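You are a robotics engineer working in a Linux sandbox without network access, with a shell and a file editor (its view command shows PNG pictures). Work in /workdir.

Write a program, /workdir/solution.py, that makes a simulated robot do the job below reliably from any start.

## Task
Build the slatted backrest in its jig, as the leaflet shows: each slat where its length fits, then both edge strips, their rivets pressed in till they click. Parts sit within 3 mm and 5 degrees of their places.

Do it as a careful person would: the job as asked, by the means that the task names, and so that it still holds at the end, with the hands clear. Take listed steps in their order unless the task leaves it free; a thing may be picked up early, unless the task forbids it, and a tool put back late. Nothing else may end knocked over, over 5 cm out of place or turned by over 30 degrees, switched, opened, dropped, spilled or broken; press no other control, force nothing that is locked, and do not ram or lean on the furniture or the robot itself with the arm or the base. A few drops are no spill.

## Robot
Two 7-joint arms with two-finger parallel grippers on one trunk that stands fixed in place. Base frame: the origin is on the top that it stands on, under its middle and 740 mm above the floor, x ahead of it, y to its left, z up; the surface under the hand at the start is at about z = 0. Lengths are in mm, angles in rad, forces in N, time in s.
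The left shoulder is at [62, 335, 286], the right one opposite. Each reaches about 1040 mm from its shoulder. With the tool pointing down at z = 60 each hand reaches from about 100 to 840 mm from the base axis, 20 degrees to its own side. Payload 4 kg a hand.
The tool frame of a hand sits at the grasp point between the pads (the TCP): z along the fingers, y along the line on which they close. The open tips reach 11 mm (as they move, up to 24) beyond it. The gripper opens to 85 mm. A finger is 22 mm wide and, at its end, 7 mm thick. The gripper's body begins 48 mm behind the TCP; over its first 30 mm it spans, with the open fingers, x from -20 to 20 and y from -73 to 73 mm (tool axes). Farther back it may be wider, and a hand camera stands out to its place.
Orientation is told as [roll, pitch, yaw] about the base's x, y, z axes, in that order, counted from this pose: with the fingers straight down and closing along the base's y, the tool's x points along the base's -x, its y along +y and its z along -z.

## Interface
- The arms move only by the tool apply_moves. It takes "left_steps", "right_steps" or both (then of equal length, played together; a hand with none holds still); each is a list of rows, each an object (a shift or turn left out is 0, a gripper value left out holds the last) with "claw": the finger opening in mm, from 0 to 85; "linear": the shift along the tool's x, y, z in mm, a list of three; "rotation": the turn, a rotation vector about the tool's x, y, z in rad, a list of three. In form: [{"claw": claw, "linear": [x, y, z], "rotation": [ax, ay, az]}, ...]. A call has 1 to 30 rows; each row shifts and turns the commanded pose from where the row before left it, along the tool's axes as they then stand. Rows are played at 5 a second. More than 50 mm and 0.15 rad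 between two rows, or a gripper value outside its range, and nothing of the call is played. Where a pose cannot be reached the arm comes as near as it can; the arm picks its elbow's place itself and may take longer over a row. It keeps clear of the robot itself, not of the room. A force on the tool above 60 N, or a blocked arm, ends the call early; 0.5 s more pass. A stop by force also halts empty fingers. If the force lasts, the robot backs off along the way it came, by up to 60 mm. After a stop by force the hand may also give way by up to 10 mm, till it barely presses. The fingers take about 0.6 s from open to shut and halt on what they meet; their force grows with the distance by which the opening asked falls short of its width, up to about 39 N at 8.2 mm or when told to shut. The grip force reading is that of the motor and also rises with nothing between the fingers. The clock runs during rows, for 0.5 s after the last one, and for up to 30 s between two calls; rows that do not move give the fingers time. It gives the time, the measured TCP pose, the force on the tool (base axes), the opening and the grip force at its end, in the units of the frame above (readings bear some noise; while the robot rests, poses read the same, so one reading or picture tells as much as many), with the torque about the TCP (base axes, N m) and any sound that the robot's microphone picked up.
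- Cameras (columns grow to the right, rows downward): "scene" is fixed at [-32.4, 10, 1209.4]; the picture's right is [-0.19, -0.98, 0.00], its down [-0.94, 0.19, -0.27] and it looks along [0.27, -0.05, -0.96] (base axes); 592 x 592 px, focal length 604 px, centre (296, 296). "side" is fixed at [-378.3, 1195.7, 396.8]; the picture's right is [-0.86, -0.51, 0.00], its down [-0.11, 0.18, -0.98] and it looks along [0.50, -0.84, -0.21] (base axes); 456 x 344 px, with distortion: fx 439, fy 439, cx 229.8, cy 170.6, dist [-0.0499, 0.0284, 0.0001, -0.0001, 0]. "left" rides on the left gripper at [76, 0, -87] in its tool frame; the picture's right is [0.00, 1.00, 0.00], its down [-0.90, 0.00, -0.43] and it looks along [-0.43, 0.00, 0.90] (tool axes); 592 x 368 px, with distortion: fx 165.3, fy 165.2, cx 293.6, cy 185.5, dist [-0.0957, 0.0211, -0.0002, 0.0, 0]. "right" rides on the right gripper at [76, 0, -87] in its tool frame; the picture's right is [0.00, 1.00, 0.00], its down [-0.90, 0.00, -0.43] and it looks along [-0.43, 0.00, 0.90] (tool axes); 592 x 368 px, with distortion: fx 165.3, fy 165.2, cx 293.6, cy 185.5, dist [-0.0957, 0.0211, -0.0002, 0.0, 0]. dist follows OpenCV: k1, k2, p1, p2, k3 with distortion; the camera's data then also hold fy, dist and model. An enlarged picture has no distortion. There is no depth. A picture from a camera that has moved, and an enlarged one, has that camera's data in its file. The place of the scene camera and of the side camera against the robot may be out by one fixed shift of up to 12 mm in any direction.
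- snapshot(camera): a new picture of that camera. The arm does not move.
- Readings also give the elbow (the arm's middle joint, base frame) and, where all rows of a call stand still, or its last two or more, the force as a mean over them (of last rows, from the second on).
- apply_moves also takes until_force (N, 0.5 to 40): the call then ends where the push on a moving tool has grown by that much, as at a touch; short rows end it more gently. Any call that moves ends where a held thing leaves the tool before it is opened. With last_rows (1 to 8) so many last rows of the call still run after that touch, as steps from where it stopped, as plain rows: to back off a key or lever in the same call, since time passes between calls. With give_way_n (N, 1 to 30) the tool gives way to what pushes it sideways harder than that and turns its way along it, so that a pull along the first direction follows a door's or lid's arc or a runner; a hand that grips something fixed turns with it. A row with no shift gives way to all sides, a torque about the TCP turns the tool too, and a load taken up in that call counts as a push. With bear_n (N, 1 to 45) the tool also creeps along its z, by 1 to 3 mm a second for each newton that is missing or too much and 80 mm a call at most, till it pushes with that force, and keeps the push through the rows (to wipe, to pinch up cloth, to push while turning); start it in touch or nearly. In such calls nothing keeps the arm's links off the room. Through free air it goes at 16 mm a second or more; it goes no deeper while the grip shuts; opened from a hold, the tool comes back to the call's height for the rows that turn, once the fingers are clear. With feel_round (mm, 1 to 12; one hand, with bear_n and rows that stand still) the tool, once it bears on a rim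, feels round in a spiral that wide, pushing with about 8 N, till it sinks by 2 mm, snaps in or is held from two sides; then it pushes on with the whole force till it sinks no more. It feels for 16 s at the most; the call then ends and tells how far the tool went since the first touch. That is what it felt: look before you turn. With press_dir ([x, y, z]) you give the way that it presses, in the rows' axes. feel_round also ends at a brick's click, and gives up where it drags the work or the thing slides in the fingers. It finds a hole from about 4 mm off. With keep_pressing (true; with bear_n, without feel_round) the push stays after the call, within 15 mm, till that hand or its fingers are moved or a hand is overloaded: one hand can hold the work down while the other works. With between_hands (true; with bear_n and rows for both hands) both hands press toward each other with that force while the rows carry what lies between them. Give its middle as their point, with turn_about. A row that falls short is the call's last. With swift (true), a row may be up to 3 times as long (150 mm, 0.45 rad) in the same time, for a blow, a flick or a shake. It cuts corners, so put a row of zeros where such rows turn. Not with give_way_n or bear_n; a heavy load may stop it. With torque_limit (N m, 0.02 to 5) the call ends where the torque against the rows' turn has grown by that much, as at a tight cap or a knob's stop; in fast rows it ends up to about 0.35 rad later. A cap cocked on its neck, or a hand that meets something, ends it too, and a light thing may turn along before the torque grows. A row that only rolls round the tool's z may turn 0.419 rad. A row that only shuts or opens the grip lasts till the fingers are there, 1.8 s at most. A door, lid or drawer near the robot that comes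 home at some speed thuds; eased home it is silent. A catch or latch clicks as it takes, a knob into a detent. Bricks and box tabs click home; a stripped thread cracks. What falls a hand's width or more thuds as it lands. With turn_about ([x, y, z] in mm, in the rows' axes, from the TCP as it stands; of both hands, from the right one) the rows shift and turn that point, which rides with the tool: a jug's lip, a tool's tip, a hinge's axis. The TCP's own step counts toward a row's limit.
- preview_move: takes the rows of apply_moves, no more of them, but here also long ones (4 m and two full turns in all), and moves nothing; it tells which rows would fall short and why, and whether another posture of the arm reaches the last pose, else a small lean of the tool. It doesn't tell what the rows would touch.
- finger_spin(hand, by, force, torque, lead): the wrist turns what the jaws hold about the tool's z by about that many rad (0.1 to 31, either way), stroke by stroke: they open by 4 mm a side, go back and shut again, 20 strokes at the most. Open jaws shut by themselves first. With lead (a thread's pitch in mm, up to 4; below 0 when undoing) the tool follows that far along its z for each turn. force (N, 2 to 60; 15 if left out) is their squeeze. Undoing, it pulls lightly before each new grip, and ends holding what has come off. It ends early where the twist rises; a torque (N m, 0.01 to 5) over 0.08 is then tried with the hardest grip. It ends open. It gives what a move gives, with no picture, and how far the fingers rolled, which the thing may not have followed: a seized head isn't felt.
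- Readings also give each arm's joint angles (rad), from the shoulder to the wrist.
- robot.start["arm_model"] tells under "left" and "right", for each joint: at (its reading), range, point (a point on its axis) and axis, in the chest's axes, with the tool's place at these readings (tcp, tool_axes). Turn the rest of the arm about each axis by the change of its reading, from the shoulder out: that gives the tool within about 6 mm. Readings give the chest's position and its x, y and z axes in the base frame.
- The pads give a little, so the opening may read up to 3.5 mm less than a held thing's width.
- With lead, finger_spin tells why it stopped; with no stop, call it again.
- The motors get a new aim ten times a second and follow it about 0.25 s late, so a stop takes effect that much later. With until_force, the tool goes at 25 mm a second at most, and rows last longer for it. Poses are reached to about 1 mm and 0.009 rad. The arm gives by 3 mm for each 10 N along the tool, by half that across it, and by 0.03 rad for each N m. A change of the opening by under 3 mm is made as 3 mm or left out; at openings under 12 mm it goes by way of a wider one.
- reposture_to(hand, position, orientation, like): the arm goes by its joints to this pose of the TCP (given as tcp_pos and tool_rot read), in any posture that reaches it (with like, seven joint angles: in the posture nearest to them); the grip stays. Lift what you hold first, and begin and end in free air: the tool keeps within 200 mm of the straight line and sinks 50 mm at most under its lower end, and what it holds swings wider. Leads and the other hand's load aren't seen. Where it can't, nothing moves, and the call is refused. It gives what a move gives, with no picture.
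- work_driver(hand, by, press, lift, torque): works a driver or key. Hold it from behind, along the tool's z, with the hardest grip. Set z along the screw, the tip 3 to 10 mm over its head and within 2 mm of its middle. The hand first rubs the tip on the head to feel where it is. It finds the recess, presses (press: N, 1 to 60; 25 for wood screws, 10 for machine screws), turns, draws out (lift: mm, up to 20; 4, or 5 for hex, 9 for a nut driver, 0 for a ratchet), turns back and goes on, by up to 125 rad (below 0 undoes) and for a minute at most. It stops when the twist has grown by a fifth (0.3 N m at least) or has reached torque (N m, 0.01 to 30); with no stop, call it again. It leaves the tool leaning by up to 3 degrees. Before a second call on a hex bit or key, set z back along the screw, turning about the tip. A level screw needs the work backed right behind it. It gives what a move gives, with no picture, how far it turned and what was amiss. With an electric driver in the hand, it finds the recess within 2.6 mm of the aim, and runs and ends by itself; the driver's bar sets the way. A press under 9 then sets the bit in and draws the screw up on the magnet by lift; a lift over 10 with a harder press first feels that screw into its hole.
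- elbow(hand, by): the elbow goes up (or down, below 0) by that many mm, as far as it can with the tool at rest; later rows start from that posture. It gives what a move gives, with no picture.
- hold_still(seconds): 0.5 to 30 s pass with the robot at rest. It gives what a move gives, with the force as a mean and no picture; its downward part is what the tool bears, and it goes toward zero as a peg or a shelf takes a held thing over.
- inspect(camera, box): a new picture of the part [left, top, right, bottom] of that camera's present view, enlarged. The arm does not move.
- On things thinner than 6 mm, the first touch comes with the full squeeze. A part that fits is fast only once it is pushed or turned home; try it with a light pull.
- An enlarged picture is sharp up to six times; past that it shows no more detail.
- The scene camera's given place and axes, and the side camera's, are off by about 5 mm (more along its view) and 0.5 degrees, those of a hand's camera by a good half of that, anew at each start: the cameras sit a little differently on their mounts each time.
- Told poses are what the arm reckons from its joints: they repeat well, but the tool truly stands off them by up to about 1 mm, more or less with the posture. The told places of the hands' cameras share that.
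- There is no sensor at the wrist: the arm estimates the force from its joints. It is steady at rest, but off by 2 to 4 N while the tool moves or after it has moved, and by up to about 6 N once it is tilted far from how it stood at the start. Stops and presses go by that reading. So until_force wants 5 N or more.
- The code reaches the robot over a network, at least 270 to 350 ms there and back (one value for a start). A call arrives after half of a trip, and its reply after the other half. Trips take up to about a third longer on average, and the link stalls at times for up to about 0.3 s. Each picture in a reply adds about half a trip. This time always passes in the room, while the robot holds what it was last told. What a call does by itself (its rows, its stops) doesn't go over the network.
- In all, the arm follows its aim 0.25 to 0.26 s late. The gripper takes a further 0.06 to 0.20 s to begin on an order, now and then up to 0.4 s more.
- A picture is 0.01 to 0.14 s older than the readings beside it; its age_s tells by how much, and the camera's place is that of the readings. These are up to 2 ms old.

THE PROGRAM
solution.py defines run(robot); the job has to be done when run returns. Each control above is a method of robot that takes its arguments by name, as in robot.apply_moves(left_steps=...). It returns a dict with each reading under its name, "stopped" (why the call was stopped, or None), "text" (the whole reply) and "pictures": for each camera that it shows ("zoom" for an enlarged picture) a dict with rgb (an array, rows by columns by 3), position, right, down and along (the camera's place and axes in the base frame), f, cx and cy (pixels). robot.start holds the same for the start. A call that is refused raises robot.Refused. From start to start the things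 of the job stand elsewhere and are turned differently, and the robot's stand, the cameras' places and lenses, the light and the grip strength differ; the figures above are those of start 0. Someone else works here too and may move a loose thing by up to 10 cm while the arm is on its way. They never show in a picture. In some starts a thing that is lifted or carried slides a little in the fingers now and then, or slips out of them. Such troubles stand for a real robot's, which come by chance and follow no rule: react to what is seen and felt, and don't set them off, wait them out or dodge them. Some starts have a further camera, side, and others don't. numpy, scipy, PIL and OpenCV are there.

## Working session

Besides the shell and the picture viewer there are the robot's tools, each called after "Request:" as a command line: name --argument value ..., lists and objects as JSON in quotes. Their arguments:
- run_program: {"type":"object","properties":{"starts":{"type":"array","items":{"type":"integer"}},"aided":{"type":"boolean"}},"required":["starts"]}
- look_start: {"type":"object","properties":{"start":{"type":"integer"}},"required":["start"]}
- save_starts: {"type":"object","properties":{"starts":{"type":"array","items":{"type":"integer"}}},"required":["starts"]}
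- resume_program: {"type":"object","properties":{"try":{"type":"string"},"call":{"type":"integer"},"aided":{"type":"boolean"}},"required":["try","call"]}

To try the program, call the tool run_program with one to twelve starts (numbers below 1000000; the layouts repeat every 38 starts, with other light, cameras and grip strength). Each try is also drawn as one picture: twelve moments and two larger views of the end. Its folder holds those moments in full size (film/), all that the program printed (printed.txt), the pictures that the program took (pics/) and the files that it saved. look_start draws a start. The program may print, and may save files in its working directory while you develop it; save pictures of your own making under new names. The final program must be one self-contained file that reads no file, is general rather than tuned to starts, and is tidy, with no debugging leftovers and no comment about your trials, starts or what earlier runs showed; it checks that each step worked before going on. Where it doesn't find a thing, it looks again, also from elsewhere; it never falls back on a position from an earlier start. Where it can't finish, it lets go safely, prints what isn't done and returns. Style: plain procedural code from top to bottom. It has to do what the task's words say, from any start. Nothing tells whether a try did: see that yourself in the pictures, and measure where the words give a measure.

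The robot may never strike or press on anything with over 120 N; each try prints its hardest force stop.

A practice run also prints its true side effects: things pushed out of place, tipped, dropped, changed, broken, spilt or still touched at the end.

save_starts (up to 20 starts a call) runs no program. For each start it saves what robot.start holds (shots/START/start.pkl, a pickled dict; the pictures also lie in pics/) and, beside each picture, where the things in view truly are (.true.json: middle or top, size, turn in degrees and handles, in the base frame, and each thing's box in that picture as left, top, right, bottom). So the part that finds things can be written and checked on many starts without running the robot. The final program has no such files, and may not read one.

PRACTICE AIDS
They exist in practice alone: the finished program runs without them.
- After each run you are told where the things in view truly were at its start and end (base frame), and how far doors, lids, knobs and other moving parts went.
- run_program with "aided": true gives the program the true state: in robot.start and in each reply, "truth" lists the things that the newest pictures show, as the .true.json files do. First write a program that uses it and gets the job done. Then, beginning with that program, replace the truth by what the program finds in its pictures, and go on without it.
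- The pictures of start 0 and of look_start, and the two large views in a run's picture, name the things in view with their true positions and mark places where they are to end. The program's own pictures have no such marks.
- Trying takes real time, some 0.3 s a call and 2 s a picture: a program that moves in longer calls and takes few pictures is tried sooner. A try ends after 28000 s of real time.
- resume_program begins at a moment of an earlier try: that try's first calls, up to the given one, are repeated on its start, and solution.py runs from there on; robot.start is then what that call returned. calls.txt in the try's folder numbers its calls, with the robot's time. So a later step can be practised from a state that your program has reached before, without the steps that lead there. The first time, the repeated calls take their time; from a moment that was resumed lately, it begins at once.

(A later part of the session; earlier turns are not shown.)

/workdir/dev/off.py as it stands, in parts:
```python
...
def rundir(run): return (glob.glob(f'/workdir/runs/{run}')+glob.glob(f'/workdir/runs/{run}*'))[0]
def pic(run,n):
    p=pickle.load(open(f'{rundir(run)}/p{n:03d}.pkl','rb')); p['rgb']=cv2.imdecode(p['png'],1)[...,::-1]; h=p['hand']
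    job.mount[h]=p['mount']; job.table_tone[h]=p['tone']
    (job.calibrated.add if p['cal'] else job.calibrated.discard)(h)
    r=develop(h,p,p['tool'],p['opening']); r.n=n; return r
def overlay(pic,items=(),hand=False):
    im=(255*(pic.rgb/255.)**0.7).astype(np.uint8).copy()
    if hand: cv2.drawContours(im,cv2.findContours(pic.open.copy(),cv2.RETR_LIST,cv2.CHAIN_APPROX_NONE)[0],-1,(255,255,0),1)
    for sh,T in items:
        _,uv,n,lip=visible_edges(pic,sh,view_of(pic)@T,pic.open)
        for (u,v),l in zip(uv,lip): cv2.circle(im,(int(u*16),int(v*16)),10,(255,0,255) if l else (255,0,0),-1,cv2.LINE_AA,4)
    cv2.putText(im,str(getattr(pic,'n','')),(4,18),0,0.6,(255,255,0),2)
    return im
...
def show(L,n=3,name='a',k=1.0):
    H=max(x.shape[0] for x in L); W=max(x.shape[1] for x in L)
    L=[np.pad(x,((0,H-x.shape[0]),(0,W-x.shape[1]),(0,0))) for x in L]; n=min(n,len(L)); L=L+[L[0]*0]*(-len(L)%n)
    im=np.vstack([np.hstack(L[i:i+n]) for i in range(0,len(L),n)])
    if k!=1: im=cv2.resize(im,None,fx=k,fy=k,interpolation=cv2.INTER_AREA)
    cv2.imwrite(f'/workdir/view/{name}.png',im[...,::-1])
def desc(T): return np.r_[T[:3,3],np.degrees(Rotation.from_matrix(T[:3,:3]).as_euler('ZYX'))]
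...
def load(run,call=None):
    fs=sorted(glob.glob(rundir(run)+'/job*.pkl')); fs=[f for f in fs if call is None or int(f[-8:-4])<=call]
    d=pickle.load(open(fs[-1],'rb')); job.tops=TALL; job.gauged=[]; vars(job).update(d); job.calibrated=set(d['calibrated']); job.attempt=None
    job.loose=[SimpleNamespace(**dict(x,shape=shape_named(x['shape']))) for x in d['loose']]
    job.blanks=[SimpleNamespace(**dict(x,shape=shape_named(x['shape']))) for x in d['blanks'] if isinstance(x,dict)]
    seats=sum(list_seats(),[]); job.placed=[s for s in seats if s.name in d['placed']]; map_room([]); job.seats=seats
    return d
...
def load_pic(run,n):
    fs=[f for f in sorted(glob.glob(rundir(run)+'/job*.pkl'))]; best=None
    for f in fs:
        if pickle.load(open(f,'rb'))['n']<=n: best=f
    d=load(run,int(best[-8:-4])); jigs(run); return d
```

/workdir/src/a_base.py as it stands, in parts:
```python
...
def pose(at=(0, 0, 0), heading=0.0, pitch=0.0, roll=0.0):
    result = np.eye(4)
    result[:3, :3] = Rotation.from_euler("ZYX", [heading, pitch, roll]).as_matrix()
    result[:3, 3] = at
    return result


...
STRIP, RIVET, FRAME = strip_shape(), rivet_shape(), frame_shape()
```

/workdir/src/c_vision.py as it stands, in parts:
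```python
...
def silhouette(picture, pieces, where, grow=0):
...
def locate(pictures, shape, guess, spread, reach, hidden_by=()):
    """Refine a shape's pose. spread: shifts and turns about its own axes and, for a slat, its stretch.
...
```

```bash
cd /workdir; cat src/e_grips.py; cat /tmp/t7.py; cat /tmp/t8.py
```

```text
# ---------------------------------------------------------------------------------- choosing grips

def seating_grips(thing):
    """Grips with which a part can go straight into its seat."""
    shape, grips = thing.shape, []
    if shape is RIVET:
        # The head sits at the finger tips, and the shank slants out of them toward the camera.
        # With the rivet upright, a corner of each finger droops and limits how deep it goes into its hole.
        axis = thing.pose[:3, 0]
        for slant, offset, spare in itertools.product(np.radians((24, 28, 32, 36, 40)), (0, 2, 4, 6), (11, 7, 4)):
            lean, droop = np.arccos(np.clip(-axis[2], -1, 1)) - slant, (11 + offset) * np.sin(slant)
            if lean < 1.1 and droop < 7.3:
                tips = tool_pose(thing.pose[:3, 3], heading_of(axis), lean)
                tool = tips @ pose((offset, 0, 2.5 - tip_reach(shape.width)))
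                cost = 0.3 * (droop - 4) + 4 * max(0, lean - 0.95)
                grips.append(SimpleNamespace(cost=cost + 3 / spare, tool=tool, opening=shape.width + spare))
    elif thing.pose[2, 2] > 0.9:
        # Only the thin finger tips fit between the slats, and beside a strip they come down on the rim.
        for side, lean, offset, less, spare in itertools.product((0, np.pi), (0, 0.15, -0.15, 0.3, -0.3),
                                                                 (12, 25, 0, 40, -15), (0, 1.5), (13, 8, 5)):
            if shape is STRIP:
                top, bite = STRIP_THICK, 5.5 - 11 * abs(lean) - less
            else:
                top = slat_top(shape.length, offset)
                bite = 6.5 - 8 * abs(lean - slat_top(shape.length, offset + 1) + top) - less
            if bite > 3.5:
                tips = thing.pose @ pose(heading=side) @ tool_pose((offset, 0, top - bite), 0, lean)
                cost = abs(offset - 12) / 20 + 5 * abs(lean) + less
                grips.append(SimpleNamespace(cost=cost + 3 / spare, tool=tips @ pose((0, 0, -tip_reach(shape.width))),
                                             opening=shape.width + spare))
    return grips


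def shifting_grips(thing):
    """Grips with which a part can at least be lifted and laid down elsewhere."""
    shape, along = thing.shape, heading_of(thing.pose[:3, 0])
    if shape is RIVET:
        # Best across its head; between the jig and the holder the fingers can only close along the gap.
        turns = np.r_[np.arange(16) * np.pi / 8, np.arange(4) * np.pi / 2 + heading_of(job.frame[:3, 0]) - along]
        lying = abs(thing.pose[2, 0]) < 0.8
        holds = [(lying * (1.5 * abs(np.sin(turn)) + abs(np.sin(2 * turn))), shape.points, turn) for turn in turns]
        offsets, spares, bites = np.arange(-9, 9.1, 1.5), (11, 7, 4), (5.5, 3.5, 2, 0.8)
    else:
        # A slat on its back is taken lightly by an end, so that it can be rolled with its arch on the table.
        on_back = thing.pose[2, 2] < -0.5 and shape is not STRIP
        holds = [(abs(abs(piece[:, 0].mean()) - on_back * (shape.length / 2 - 15)) / 20, piece, turn)
                 for piece in shape.pieces[1::3] for turn in (0, np.pi)]
        offsets, spares, bites = (0, 5, -5), (24, 11, 7, 4), (12, 9, 5.5, 3.5, 2)[2 * on_back:]
    grips, care = [], 1 if is_measured(thing) else 4
    for cost, piece, turn in holds:
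        points = apply(thing.pose, piece)
        across = points @ towards(along + turn + np.pi / 2)
        contact = (points[across < across.min() + 1.5].mean(0) + points[across > across.max() - 1.5].mean(0)) / 2
        width = np.ptp(across)
        for lean, bite in itertools.product((0, 0.3, -0.3, 0.55, -0.55), bites):
            tool = tool_pose(contact, along + turn, lean) @ pose((0, 0, bite - tip_reach(width)))
            grips += [SimpleNamespace(cost=cost + abs(lean) + abs(offset) / 10 + care * (4 / bite + 3 / spare),
                                      tool=moved(tool, offset * tool[:3, 0]), opening=width + spare)
                      for offset in offsets for spare in spares]
    return grips


def obstacles(skip=None):
    """Height maps for work close to things, each with the cost of being clear by no more than its margin."""
    return SimpleNamespace(near=[(cost, height_map(margin, skip)) for cost, margin in ((0, 4), (0.6, 2), (1.5, 1))],
                           travel=travel_map())


def pose_cost(hand, tool, opening, load, maps):
    """The cost of lowering a hand into a pose from above, or None if that cannot be done."""
    points = apply(tool, hand_cloud(round(opening), 2))
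    if headroom(points, maps.near[-1][1]) <= 1.2 or (joints := posture(hand, tool)) is None:
        return None
    if hover_over(hand, tool, moving_cloud(opening, load), maps.travel) is None:
        return None
    tightness = next(cost for cost, heights in maps.near if headroom(points, heights) > 1.2)
    return tightness + strain(joints) + setbacks_at(hand, tool)


def best_seating(hand, load, seat, maps):
    """The best tool pose that has a held part over its seat; its goal is the part's pose in the frame."""
    options = []
    for turn in np.arange(24) * np.pi / 12 if seat.shape is RIVET else (0, np.pi):
        goal = pose(seat.local[:3, 3], turn) @ pose(-seat.local[:3, 3]) @ seat.local
        tool = job.frame @ moved(goal, (SHANK if seat.shape is RIVET else 14) * UP) @ inv(load.pose)
        # A rivet's tip shows best against the length of the strip.
        outward = np.sign(goal[0, 3]) * np.cos(heading_of(job.frame[:3, :3].T @ tool[:3, 0]))
        cost = 0.4 * (1 - outward) * (seat.shape is RIVET)
        options.append(SimpleNamespace(cost=cost, hand=hand, tool=tool, goal=goal))
    return cheapest(options, lambda option, allowed: pose_cost(hand, option.tool, load.shape.width, load, maps))


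def best_grip(thing, grips, maps, seat=None):
    """The best of some grips for either hand, or None. With a seat, the hand must get there as well."""
    def judge(grip, allowed):
        cost = pose_cost(grip.hand, grip.tool, grip.opening, None, maps)
        if cost is None or seat is None or cost >= allowed:
            return cost
        load = SimpleNamespace(shape=thing.shape, pose=inv(grip.tool) @ thing.pose)
        seating = best_seating(grip.hand, load, seat, maps)
        return None if seating is None else cost + seating.total

    return cheapest([SimpleNamespace(hand=hand, **vars(grip)) for grip in grips for hand in job.calibrated], judge)


def best_tipping(thing, maps):
    """The best way to tip over a bar that lies on its side on the open table, or None."""
    shape = thing.shape
    if shape is RIVET or abs(thing.pose[2, 1]) < 0.98:
        return None
    stroke = -unit(thing.pose[:3, 2] * [1, 1, 0]) * (shape.width + SLAT_THICK)
    swept = apply(thing.pose, shape.points) + np.linspace(0, stroke, 4)[:, None]
    if swept[..., 2].min() > 4 or maps.near[0][1][cells(swept)].max() > TABLE:
        return None
    options = []
    for end, side in itertools.product((-1, 1), repeat=2):
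        # The tips trail a little and so bear on the front edge alone; flat on top they would only drag the bar.
        corner = apply(thing.pose, [end * (shape.length / 2 - 10), 0, 0]) * [1, 1, 0] + shape.width * UP
        tool = tool_pose(corner, heading_of(side * stroke), -0.33 * side) @ pose((-2 * side, 0, -tip_reach(0)))
        options += [SimpleNamespace(cost=0, hand=hand, tool=tool, stroke=stroke) for hand in job.calibrated]

    def judge(push, allowed):
        costs = [pose_cost(push.hand, moved(push.tool, shift), 0, None, maps) for shift in (0, stroke - 12 * UP)]
        return None if None in costs else max(costs)

    return cheapest(options, judge)


# ----------------------------------------------------------------------------- taking and putting

def look_again(hand, thing):
    """Measure a part once more from right above it; gives the level move that it needs against its known pose."""
    if thing.shape is RIVET:
        picture = photograph(hand, thing.pose[:3, 3] + ring(25, 4))
        fit = locate_near([picture], RIVET, thing.pose, (1.5, 1.5, 1.5, 1e-6, 0.05, 0.05))
        # One picture hardly tells the distance, but the rivet's height is known.
        fit.pose[:3, 3] = ground_points(picture, project(picture, fit.pose[:3, 3]), thing.pose[2, 3])[0]
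    else:
        pictures = [photograph(hand, bar_end(thing.shape, thing.pose, side)) for side in (-1, 1)]
        spread, hidden_by = (2, 2, 0.7, 0.02, 0.005, 0.01), same_colour(thing.shape, job.placed + job.loose)
        fit = match_ends(pictures, locate_near(pictures, thing.shape, thing.pose, spread, hidden_by), spread, hidden_by)
    if fit.share < 0.55 or fit.best_end < 0.3:
        raise Setback("the part does not lie where it was seen")
    turn = Rotation.from_matrix(fit.pose[:3, :3] @ thing.pose[:3, :3].T).as_rotvec()[2]
    return pose(fit.pose[:3, 3], turn) @ pose(-thing.pose[:3, 3])


def bar_end(shape, where, side):
    return apply(where, box(side * (shape.length / 2 + np.array([-35, 20])), (-24, 24), [0]))


def take(thing, grip):
    """Grip a part and lift it."""
    hand, arm = grip.hand, job.arm[grip.hand]
    job.attempt = grip
    set_fingers(hand, grip.opening)
    approach(hand, grip.tool)
    job.missed_at = middle_of(thing)
    forget(thing)
    tool = look_again(hand, thing) @ grip.tool if is_measured(thing) else grip.tool
    steer(hand, moved(tool, (arm.tool[2, 3] - tool[2, 3]) * UP))
    if lower(hand, arm.tool[2, 3] - tool[2, 3]):
        if arm.tool[2, 3] > tool[2, 3] + 2.5:
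            raise Setback("the fingers came down on something")
        rise(hand, 2)  # The tips reach further as the fingers close.
    note(job.robot.apply_moves(**{hand + "_steps": [{"claw": 0.0}]}))
    if arm.opening < 3.5 or arm.squeeze < 10:
        raise Setback("the fingers found nothing")
    arm.load = SimpleNamespace(shape=thing.shape, pose=inv(grip.tool) @ thing.pose, width=arm.opening)
    job.missed_at = None
    lift_clear(hand)


def release(hand, spare):
    """Open the fingers just enough; gives the part that they held, which counts as a loose one again."""
    arm = job.arm[hand]
    part = SimpleNamespace(shape=arm.load.shape, pose=arm.tool @ arm.load.pose, share=1.0, ends=0.0)
    arm.load = None
    job.loose.append(part)
    note(job.robot.apply_moves(**{hand + "_steps": [{"claw": float(arm.opening + spare)}, {}]}))
    return part


def attitudes(hand):
    """The best ways to hold the hand while it lays its part on the table, with the TCP over the origin.

    A slat on its back is rolled as far as there is room for, so that it falls on its side.
    """
    arm, ways = job.arm[hand], []
    shape = arm.load.shape
    on_back = shape.colour == "slat" and arm.load.pose[2, 2] > 0.7
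    for roll in (0, 0.8, -0.8, 0.95, -0.95) if on_back else (0,):
        options = []
        for lean in np.arange(-12, 21) * 0.05:
            tool = pose(roll=roll) @ tool_pose((0, 0, 0), 0, lean)
            part = tool @ arm.load.pose
            heights = apply(part, shape.points)[:, 2]
            height = 0.6 - min(apply(tool, hand_cloud(round(arm.opening + 5), 99))[:, 2].min(), heights.min() + 1)
            pitch = np.arcsin(np.clip(-part[2, 0], -1, 1))
            cost = 5 * abs(pitch - RIVET_SLANT) if shape is RIVET else 80 * abs(pitch)
            cost += 15 * on_back * (0.95 - abs(roll))
            cost += 0.1 * (heights.mean() + height) + 0.2 * (heights.min() + height) + 0.3 * abs(lean)
            options.append(SimpleNamespace(cost=cost, tool=moved(tool, height * UP), part=moved(part, height * UP)))
        ways += sorted(options, key=lambda option: option.cost)[:3 if shape is RIVET else 1]
    return ways


def cost_of_lying(shape, where, maps):
    """How hard it will be to go on with a part once it has settled from a pose."""
    heading, _, roll = Rotation.from_matrix(where[:3, :3]).as_euler("ZYX")
    pitch, roll = (RIVET_SLANT, 0) if shape is RIVET else (0, round(2 * roll / np.pi) * np.pi / 2)
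    lying = SimpleNamespace(shape=shape, pose=on_table(shape, pose(where[:3, 3], heading, pitch, roll)))
    grips = [grip for grip in seating_grips(lying) if grip.opening > shape.width + 10 and grip.cost < 2.4]
    step = best_grip(lying, grips, maps) or best_tipping(lying, maps)
    return 4 if step is None else step.total - step.cost


def drawn_back(tool):
    """A leaning hand's pose once it has drawn back on the level, which also helps a rolled slat over."""
    return moved(tool, tool[:3, 2] * [-35, -35, 0])


def set_down(hand):
    """Lay the part in the hand on a free spot, as well as can be for taking it again."""
    arm, maps = job.arm[hand], obstacles()
    shape, options = arm.load.shape, []
    spare = 40 if shape is RIVET and arm.opening < 10 else 5  # Behind the pads it only comes out of a wide opening.
    free, roomy = (np.maximum(part_heights(margin), job.room_for_links) <= TABLE for margin in (20, 45))
    spots = box(np.arange(165, 750, 30), SHOULDER[hand][1] + np.arange(-540, 541, 30), [0])
    costs = (norm((spots - job.frame[:3, 3])[:, :2], axis=1) / 150
             + norm((spots - arm.tool[:3, 3])[:, :2], axis=1) / 600
             + sum(1.5 * (norm(spots - used, axis=1) < 60) for used in job.spots))
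    headings = np.arange(0, 2 * np.pi, np.pi / (6 if shape is RIVET else 12))
    for way, heading in itertools.product(attitudes(hand), headings):
        turn = pose(heading=heading)
        under = cells(spots[:, None] + apply(turn @ way.part, shape.points[::7]))
        fits, totals = free[under].all(1), costs + way.cost + 1.5 * ~roomy[under].all(1)
        options += [SimpleNamespace(cost=cost, hand=hand, way=way, place=moved(turn, spot))
                    for spot, cost in zip(spots[fits], totals[fits])]

    def judge(option, allowed):
        option.tool = option.place @ option.way.tool
        cost = pose_cost(hand, option.tool, arm.opening + spare, arm.load, maps)
        if cost is None or pose_cost(hand, drawn_back(option.tool), arm.opening + spare, None, maps) is None:
            return None
        for error in (0, -0.3, 0.3) if shape is RIVET else (0,):
            if cost < allowed:
                cost += cost_of_lying(shape, option.place @ pose(heading=error) @ option.way.part, maps)
        return cost

    job.attempt = spot = cheapest(options, judge)
    if spot is None:
        raise Setback("there is no free spot on the table")
    approach(hand, spot.tool)
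    lower(hand, arm.tool[2, 3] - spot.tool[2, 3])
    job.spots.append(spot.place[:3, 3])
    part = release(hand, spare)
    if shape is not RIVET and part.pose[2, 2] < 0.9:
        job.missed_at = middle_of(part)
    slide(hand, drawn_back(arm.aim), 3)
    lift_clear(hand)


def tip_over(thing, push):
    """Roll a bar from its side onto its lower face: the shut finger tips bear on an end and draw it over."""
    hand, arm = push.hand, job.arm[push.hand]
    job.attempt = push
    set_fingers(hand, 0)
    approach(hand, push.tool)
    job.missed_at = middle_of(thing)
    forget(thing)
    lower(hand, arm.tool[2, 3] - push.tool[2, 3] - 2)
    slide(hand, arm.aim, rest=8, bear_n=8)
    slide(hand, moved(arm.aim, push.stroke), 1.0, bear_n=8)
    arm.aim = arm.tool
    rise(hand, 30, 6)
    lift_clear(hand)
exec(open('dev/off.py').read())
run='054_start158'; F=pickle.load(open(rundir(run)+'/fits.pkl','rb')); L=[]
for n in (177,178,179):
    load_pic(run,n); p=pic(run,n); print(n,desc(p.tool))
    g=max([f for f in F if f[0]==[n] and f[1]=='rivet'],key=lambda f:f[4])
    L+=[overlay(p),overlay(p,[(RIVET,g[3])],True)]
show(L,2)
exec(open('dev/off.py').read())
import os
rows=[]
for run in sorted(os.listdir('runs')):
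    if run[:3] not in ('046','047','050','054'): continue
    txt=open(rundir(run)+'/log.txt').read()
    for m in re.finditer(r'((?:    fit rivet pics \[(\d+)\].*\n)+)(    fit strip pics \[\2\]|!! insert|!! sight)?',txt):
        if not m[3]: continue
        n=int(m[2]); lines=[l for l in m[1].splitlines() if f'[{n}]' in l]
        sh=[float(re.search(r'(\d\.\d\d)/',l)[1]) for l in lines]
        best=lines[int(np.argmax(sh))]; pitch=float(re.search(r'\] \[(.*?)\]',best)[1].split()[4])
        rows.append((run,n,len(sh),max(sh),pitch))
pickle.dump(rows,open('/tmp/rows.pkl','wb'))
s=np.array([r[3] for r in rows]); print(len(s),np.histogram(s,[0,.5,.6,.7,.75,.8,.85,.9,.95,1.01])[0])
print('tilt',np.histogram([90-r[4] for r in rows],[0,2,4,6,8,12,16,24,90])[0])
for r in rows:
    if r[3]<0.8 or r[4]<80: print(r)
```

```bash
cd /workdir; cp -r src /tmp/src_054; cat > /tmp/t9.py <<'EOF'
exec(open('dev/off.py').read())
import time
cases=[('047_start122',141),('047_start122',142),('050_start163',158),('050_start163',159),('050_start166',133),('054_start158',138),('054_start158',139),('054_start158',140),('054_start158',177),('054_start158',178),('054_start164',138),('054_start164',139),('054_start179',145),('054_start187',168)]
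L=[]
for run,n in cases:
    F=pickle.load(open(rundir(run)+'/fits.pkl','rb'))
    load_pic(run,n); p=pic(run,n)
    fs=[f for f in F if f[0]==[n] and f[1]=='rivet']
    guess=fs[0][2]; old=max(fs,key=lambda f:f[4])
    p.open |= silhouette(p, RIVET.pieces[1:], guess, 12)
    tool=p.tool; lp=inv(tool)@guess
    fits=[]; t=time.time()
    for (dx,dz),slant in itertools.product(((0,0),(0,3),(3,0),(-3,0),(0,-3)),(0,0.25,-0.25,0.5,-0.5)):
        slid = tool @ pose(lp[:3, 3]+[dx,0,dz], 0, slant) @ pose(-lp[:3, 3]) @ lp
        f=locate([p], RIVET, slid, (1.5, 1.5, 1.5, 1e-6, 0.1, 0.1), 3); f.k=(dx,dz,slant); fits.append(f)
    b=max(fits,key=lambda f:f.share)
    print(run,n,'old %.2f'%old[4],desc(inv(tool)@old[3]),'new %.2f'%b.share,b.k,desc(inv(tool)@b.pose),'t %.1f'%(time.time()-t))
    print('    ',[(f.k,round(f.share,2)) for f in fits if f.share>b.share-0.06][:8])
    L+=[overlay(p,[(RIVET,b.pose)])]
show(L,4,k=0.7)
EOF
python /tmp/t9.py
```

```text
047_start122 141 old 0.57 [  -1.49    0.23   22.16    0.46  -38.64 -178.16] new 0.98 (3, 0, 0) [   2.37    0.28   22.68    0.85  -67.25 -178.65] t 0.3
     [((3, 0, 0), np.float64(0.98))]
047_start122 142 old 1.00 [   1.28    0.23   22.72    1.11  -66.95 -178.89] new 1.00 (0, 0, -0.5) [   1.28    0.23   22.72    1.11  -66.95 -178.89] t 0.3
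     [((0, 0, -0.5), np.float64(1.0)), ((0, 3, -0.5), np.float64(1.0)), ((3, 0, -0.25), np.float64(0.98)), ((3, 0, -0.5), np.float64(0.98))]
050_start163 158 old 0.60 [ -1.85   0.64  22.45   0.56 -41.44 178.12] new 0.98 (0, 3, 0) [  0.44   0.81  24.49  -1.23 -65.49 179.6 ] t 0.2
     [((0, 3, 0), np.float64(0.98)), ((3, 0, 0), np.float64(0.98)), ((3, 0, 0.25), np.float64(0.98))]
050_start163 159 old 0.68 [ -0.68   0.94  23.29  -0.64 -55.64 179.02] new 0.97 (3, 0, -0.25) [  1.27   0.96  23.16  -1.12 -65.82 179.51] t 0.3
     [((0, 3, -0.25), np.float64(0.93)), ((0, 3, -0.5), np.float64(0.96)), ((3, 0, -0.25), np.float64(0.97)), ((3, 0, -0.5), np.float64(0.97))]
050_start166 133 old 0.44 [   0.93    0.53   21.75   -0.58  -73.5  -179.45] new 1.00 (0, 3, 0) [   2.96    0.43   23.48   -0.6   -49.63 -179.56] t 0.3
     [((0, 3, 0), np.float64(1.0)), ((3, 0, 0), np.float64(1.0)), ((3, 0, -0.25), np.float64(1.0))]
054_start158 138 old 0.79 [  2.06  -0.58  21.09  -0.17 -31.93 178.79] new 1.00 (0, 3, 0) [  1.5   -0.55  24.81  -0.45 -48.78 179.03] t 0.3
     [((0, 3, 0), np.float64(1.0)), ((3, 0, 0), np.float64(1.0)), ((3, 0, -0.25), np.float64(1.0))]
054_start158 139 old 0.86 [  1.38  -0.4   23.02  -0.28 -37.42 178.85] new 1.00 (0, 3, -0.25) [  2.16  -0.4   23.23  -0.37 -49.55 178.97] t 0.3
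     [((0, 0, -0.25), np.float64(0.96)), ((0, 0, -0.5), np.float64(0.97)), ((0, 3, -0.25), np.float64(1.0)), ((0, 3, -0.5), np.float64(1.0)), ((3, 0, -0.5), np.float64(0.94))]
054_start158 140 old 0.84 [  1.56  -0.33  24.11  -0.05 -41.74 178.7 ] new 1.00 (0, 3, 0.5) [ -0.39  -0.21  27.6   -0.37 -11.93 178.74] t 0.3
     [((0, 0, -0.25), np.float64(0.97)), ((0, 3, 0), np.float64(0.98)), ((0, 3, 0.25), np.float64(0.95)), ((0, 3, -0.25), np.float64(0.95)), ((0, 3, 0.5), np.float64(1.0)), ((3, 0, 0), np.float64(0.95))]
054_start158 177 old 0.67 [  -1.3    -0.16   22.59    0.66  -36.24 -179.51] new 1.00 (0, 3, 0) [   1.27   -0.11   23.12    0.8   -61.94 -179.84] t 0.2
     [((0, 3, 0), np.float64(1.0)), ((3, 0, 0), np.float64(1.0)), ((3, 0, 0.25), np.float64(1.0))]
054_start158 178 old 0.74 [  -0.71   -0.28   23.26    0.01  -10.94 -179.11] new 1.00 (0, 3, -0.5) [  0.95  -0.46  24.55   1.49 -61.79 179.54] t 0.3
     [((0, 3, -0.25), np.float64(0.95)), ((0, 3, -0.5), np.float64(1.0)), ((3, 0, -0.25), np.float64(1.0)), ((3, 0, -0.5), np.float64(1.0))]
054_start164 138 old 0.76 [  -0.87    0.05   22.02   -0.15  -39.97 -179.66] new 1.00 (3, 0, 0) [   0.9     0.08   24.15   -0.28  -61.81 -179.52] t 0.3
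     [((3, 0, 0), np.float64(1.0)), ((3, 0, 0.25), np.float64(1.0))]
054_start164 139 old 0.89 [   0.38    0.41   24.35   -0.61  -58.85 -179.25] new 1.00 (0, 3, -0.5) [   1.32    0.38   23.53   -0.39  -61.98 -179.39] t 0.3
     [((0, 3, -0.5), np.float64(1.0)), ((3, 0, -0.25), np.float64(1.0)), ((3, 0, -0.5), np.float64(1.0))]
054_start179 145 old 0.74 [  -0.51    0.1    21.73   -1.08  -58.29 -177.26] new 0.89 (3, 0, 0.25) [   1.06    0.02   20.25   -0.63  -62.52 -177.69] t 0.3
     [((3, 0, 0), np.float64(0.89)), ((3, 0, 0.25), np.float64(0.89)), ((3, 0, -0.25), np.float64(0.89))]
054_start187 168 old 0.61 [   2.12    1.22   22.9    -0.26  -37.2  -179.84] new 0.97 (3, 0, 0) [   4.16    1.2    21.46   -0.21  -51.23 -179.83] t 0.3
     [((3, 0, 0), np.float64(0.97)), ((3, 0, -0.25), np.float64(0.96))]
```

View /workdir/view/a.png

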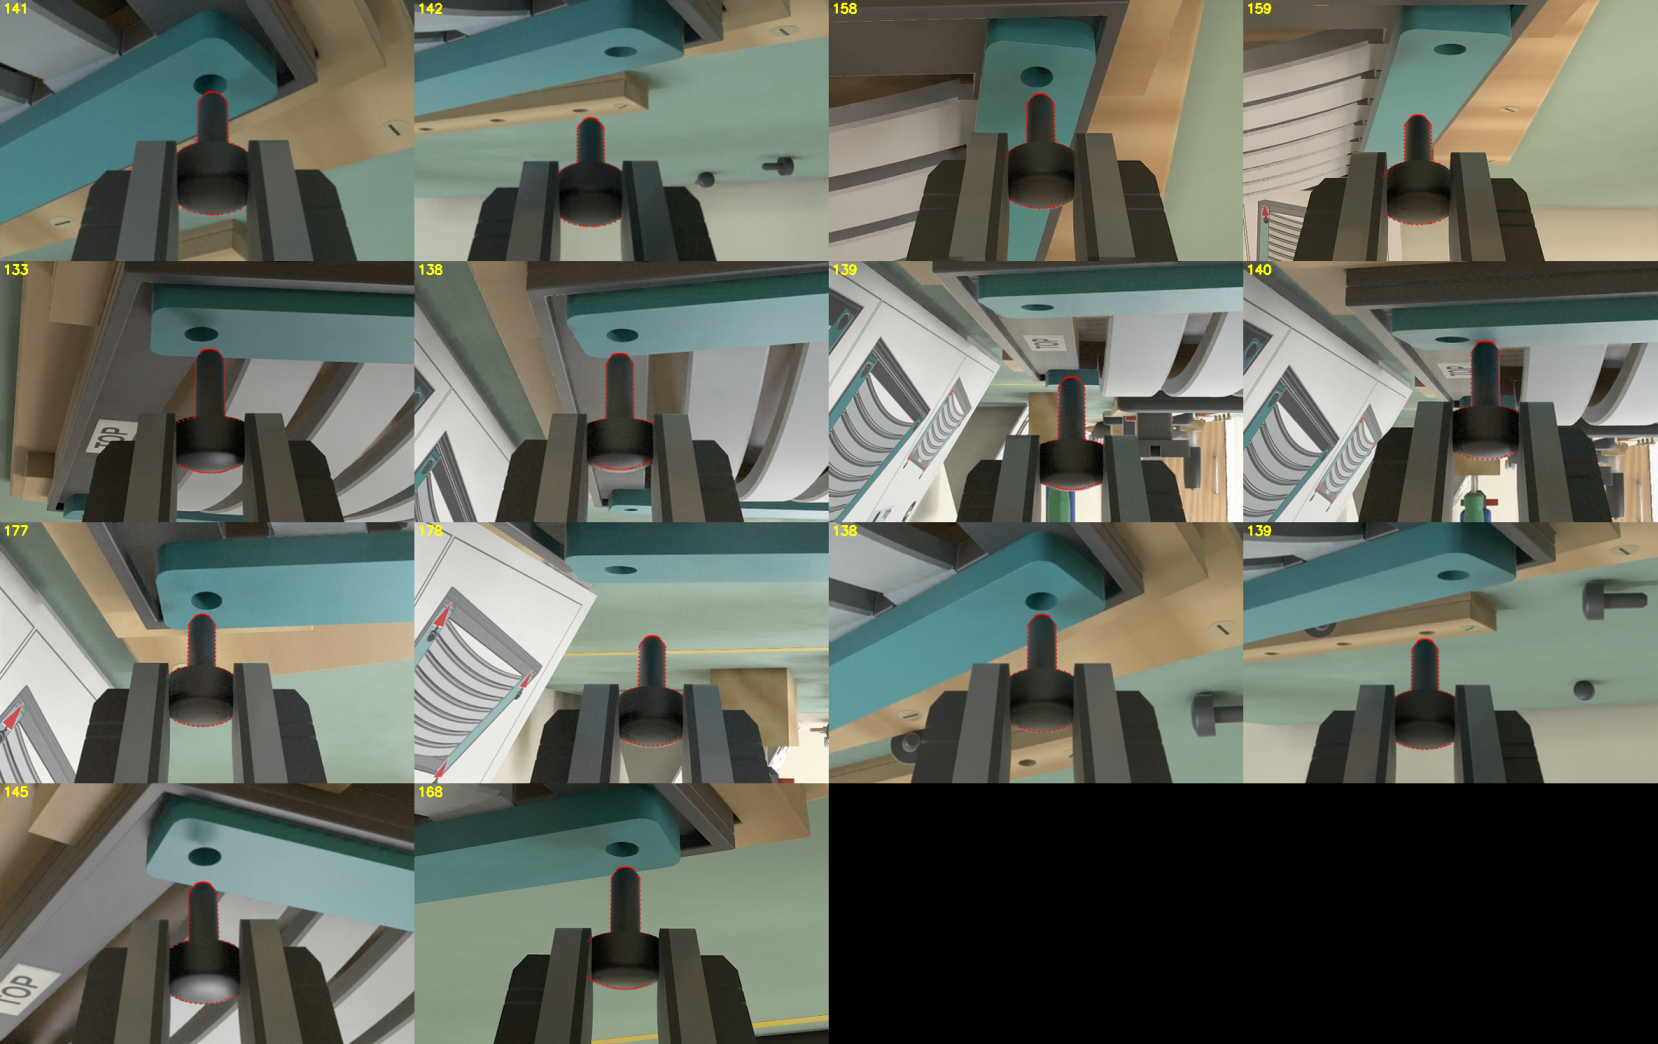

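```bash
cd /workdir; cat > /tmp/t10.py <<'EOF'
exec(open('dev/off.py').read())
import time
rows=pickle.load(open('/tmp/rows.pkl','rb')); out=[]; last=None
part=int(sys.argv[1])
runs=sorted({r[0] for r in rows})[part::2]
for run,n,*_ in rows:
    if run not in runs: continue
    if run!=last: F=pickle.load(open(rundir(run)+'/fits.pkl','rb')); last=run
    try:
        load_pic(run,n); p=pic(run,n)
    except Exception as e: print(run,n,e); continue
    fs=[f for f in F if f[0]==[n] and f[1]=='rivet']
    if not fs: continue
    guess=fs[0][2]; old=max(fs,key=lambda f:f[4])
    p.open |= silhouette(p, RIVET.pieces[1:], guess, 12)
    tool=p.tool; lp=inv(tool)@guess
    fits=[]
    for shift,slant in itertools.product((0,3,-3),(0,0.25,-0.25,0.5,-0.5)):
        slid = tool @ pose(lp[:3, 3], 0, slant) @ pose(-lp[:3, 3]) @ lp @ pose((shift,0,0))
        f=locate([p], RIVET, slid, (1.5, 1.5, 1.5, 1e-6, 0.1, 0.1), 3); fits.append((shift,slant,f.share,inv(tool)@f.pose))
    out.append((run,n,lp,old[4],inv(tool)@old[3],fits))
pickle.dump(out,open(f'/tmp/fitsall{part}.pkl','wb'))
EOF
(python /tmp/t10.py 0 & python /tmp/t10.py 1; wait) 2>&1 | tail
```

```text
(no output)
```

```bash
cd /workdir; cat > /tmp/t11.py <<'EOF'
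exec(open('dev/off.py').read())
out=pickle.load(open('/tmp/fitsall0.pkl','rb'))+pickle.load(open('/tmp/fitsall1.pkl','rb'))
ang=lambda a,b: np.degrees(np.arccos(np.clip(a[:3,0]@b[:3,0],-1,1)))
print(len(out))
for pen in (0,0.15,0.3):
    S=[];A=[];D=[]
    for run,n,lp,os_,op,fits in out:
        b=max(fits,key=lambda f:f[2]-pen*np.radians(ang(f[3],lp)))
        S.append(b[2]);A.append(ang(b[3],lp));D.append(ang(b[3],op))
        if pen==0.15 and (b[2]<0.88 or ang(b[3],lp)>8 or ang(b[3],op)>5): print(run,n,'guess',desc(lp)[[0,2,4]],'old %.2f'%os_,desc(op)[[0,2,4]],'new %.2f'%b[2],b[:2],desc(b[3])[[0,2,4]])
    print(pen,np.histogram(S,[0,.6,.7,.8,.85,.9,.95,1.01])[0],np.histogram(A,[0,2,4,6,8,12,16,24,90])[0],np.histogram(D,[0,1,2,4,6,8,12,16,24,90])[0])
EOF
python /tmp/t11.py
```

```text
579
0 [  0   0   1   0   5  31 542] [513  30   3   1   1   1   3  27] [507  16  19   3   0   2   2   3  27]
046_start75 176 guess [ -1.07  19.9  -62.18] old 0.86 [ -0.19  19.39 -62.16] new 0.86 (0, 0) [ -0.19  19.39 -62.16]
046_start75 177 guess [ -0.19  19.39 -62.16] old 0.84 [ -0.29  19.32 -62.37] new 0.88 (0, -0.25) [ -0.07  19.11 -63.08]
050_start163 158 guess [ -2.    21.83 -66.  ] old 0.60 [ -1.85  22.45 -41.44] new 0.98 (3, 0) [  0.53  24.36 -65.56]
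050_start163 159 guess [ -1.85  22.45 -41.44] old 0.68 [ -0.68  23.29 -55.64] new 0.97 (3, -0.5) [  0.88  23.8  -65.67]
050_start163 160 guess [ -0.68  23.29 -55.64] old 0.96 [  0.5   23.58 -65.2 ] new 0.98 (0, -0.25) [  0.53  23.58 -65.58]
054_start158 138 guess [  0.    21.83 -50.  ] old 0.79 [  2.06  21.09 -31.93] new 1.00 (3, -0.25) [  1.98  24.   -49.48]
054_start158 139 guess [  2.06  21.09 -31.93] old 0.86 [  1.38  23.02 -37.42] new 0.97 (0, -0.5) [  3.42  21.   -51.19]
054_start158 177 guess [ -2.    21.83 -62.  ] old 0.67 [ -1.3   22.59 -36.24] new 1.00 (3, 0) [  1.48  22.87 -62.28]
054_start158 178 guess [ -1.3   22.59 -36.24] old 0.74 [ -0.71  23.26 -10.94] new 1.00 (3, -0.25) [  1.    24.39 -61.48]
054_start158 179 guess [ -0.71  23.26 -10.94] old 0.79 [ -1.48  23.2  -10.69] new 0.91 (0, 0.5) [-1.04 23.37 14.96]
054_start164 138 guess [ -2.    21.83 -62.  ] old 0.76 [ -0.87  22.02 -39.97] new 1.00 (3, 0) [  0.58  24.63 -61.58]
054_start164 139 guess [ -0.87  22.02 -39.97] old 0.89 [  0.38  24.35 -58.85] new 1.00 (3, -0.25) [  1.41  23.38 -61.94]
054_start164 157 guess [ -0.    21.83 -50.  ] old 0.87 [ -0.15  21.92 -49.45] new 0.87 (0, 0) [ -0.15  21.92 -49.45]
054_start187 168 guess [ -0.    21.83 -50.  ] old 0.61 [  2.12  22.9  -37.2 ] new 0.97 (3, 0) [  3.77  22.16 -50.84]
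054_start187 169 guess [  2.12  22.9  -37.2 ] old 0.84 [  1.74  24.47 -46.  ] new 0.90 (0, -0.25) [  2.63  23.59 -50.16]
047_start122 141 guess [ -2.    21.83 -66.  ] old 0.57 [ -1.49  22.16 -38.64] new 0.98 (3, 0) [  1.87  23.44 -66.96]
047_start122 142 guess [ -1.49  22.16 -38.64] old 1.00 [  1.28  22.72 -66.95] new 1.00 (3, -0.5) [  1.12  22.98 -66.86]
050_start166 152 guess [ -0.18  21.99 -49.4 ] old 0.92 [  0.56  20.98 -48.96] new 0.97 (0, -0.25) [ -0.01  21.99 -56.99]
054_start179 145 guess [ -2.    21.83 -62.  ] old 0.74 [ -0.51  21.73 -58.29] new 0.78 (3, 0) [ -0.74  23.12 -61.61]
0.15 [  0   0   1   0   6  36 536] [536  29   4   2   1   1   2   4] [529  18  19   2   0   2   2   2   5]
0.3 [  0   0   2   0   6  35 536] [539  27   4   2   1   1   2   3] [533  17  17   2   0   2   2   2   4]
```

```bash
cd /workdir; cat runs/04[2-9]*/log.txt runs/05*/log.txt 2>/dev/null | grep '   reply' | sed -e 's/^ *reply [0-9.]* //' -e 's/[0-9][0-9.]*/N/g' | sort | uniq -c | sort -rn | cut -c1-330 | head -30; grep -n "slide(\|steer(\|lower(\|touch(\|rise(" src/d_find.py
```

```text
    657 ["stopped in row N (right hand): the force on the tool changed by as much as was asked; the commanded pose now lies on the row's line, as far along as the tool got"]
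    569 ["stopped in row N (left hand): the force on the tool changed by as much as was asked; the commanded pose now lies on the row's line, as far along as the tool got"]
    542 ['head pan, tilt: [-N, N]']
    227 ['heard: snap']
    135 ['hardest press of base, trunk or arm so far: N N']
     84 ['the right upper arm leant on something, up to N N', 'hardest press of base, trunk or arm so far: N N', 'stopped in row N (right hand): the arm was blocked (upper arm on something outside); the commanded pose is now the measured one']
     21 ['stopped (right hand): the held thing left the tool; the commanded pose is now the measured one']
     18 ['stopped (left hand): the held thing left the tool; the commanded pose is now the measured one']
     16 ['head pan, tilt: [-N, N]', "stopped in row N (right hand): the force on the tool changed by as much as was asked; the commanded pose now lies on the row's line, as far along as the tool got"]
     13 ['the right upper arm leant on something, up to N N', 'hardest press of base, trunk or arm so far: N N', "stopped in row N (right hand): the force on the tool changed by as much as was asked; the commanded pose now lies on the row's line, as far along as the tool got"]
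     11 ['head pan, tilt: [-N, N]', "stopped in row N (left hand): the force on the tool changed by as much as was asked; the commanded pose now lies on the row's line, as far along as the tool got"]
     10 ['stopped in row N (right hand): the held thing left the tool; the commanded pose is now the measured one']
     10 ['stopped in row N (left hand): the held thing left the tool; the commanded pose is now the measured one']
      8 ['the right upper arm leant on something, up to N N', 'hardest press of base, trunk or arm so far: N N']
      6 ['hardest press of base, trunk or arm so far: N N', "stopped in row N (left hand): the force on the tool changed by as much as was asked; the commanded pose now lies on the row's line, as far along as the tool got"]
      4 ['stopped in row N (right hand): the force on the tool passed its limit at N N (the readings are from after the stop); the commanded pose is now the measured one']
      4 ['heard: snap', 'hardest press of base, trunk or arm so far: N N']
      4 ['head pan, tilt: [-N, N]', 'heard: snap']
      3 ['hardest press of base, trunk or arm so far: N N', "stopped in row N (right hand): the force on the tool changed by as much as was asked; the commanded pose now lies on the row's line, as far along as the tool got"]
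      1 ['stopped in row N (left hand): the arm was blocked (hand on something outside); the commanded pose is now the measured one']
      1 ['stopped (left hand): the force on the tool passed its limit at N N (the readings are from after the stop); the commanded pose is now the measured one']
      1 ['stopped (left hand): the arm was blocked (hand on something outside); the commanded pose is now the measured one']
      1 ['heard: thud']
      1 ['heard: snap', 'stopped in row N (left hand): the force on the tool passed its limit at N N (the readings are from after the stop); the commanded pose is now the measured one']
```

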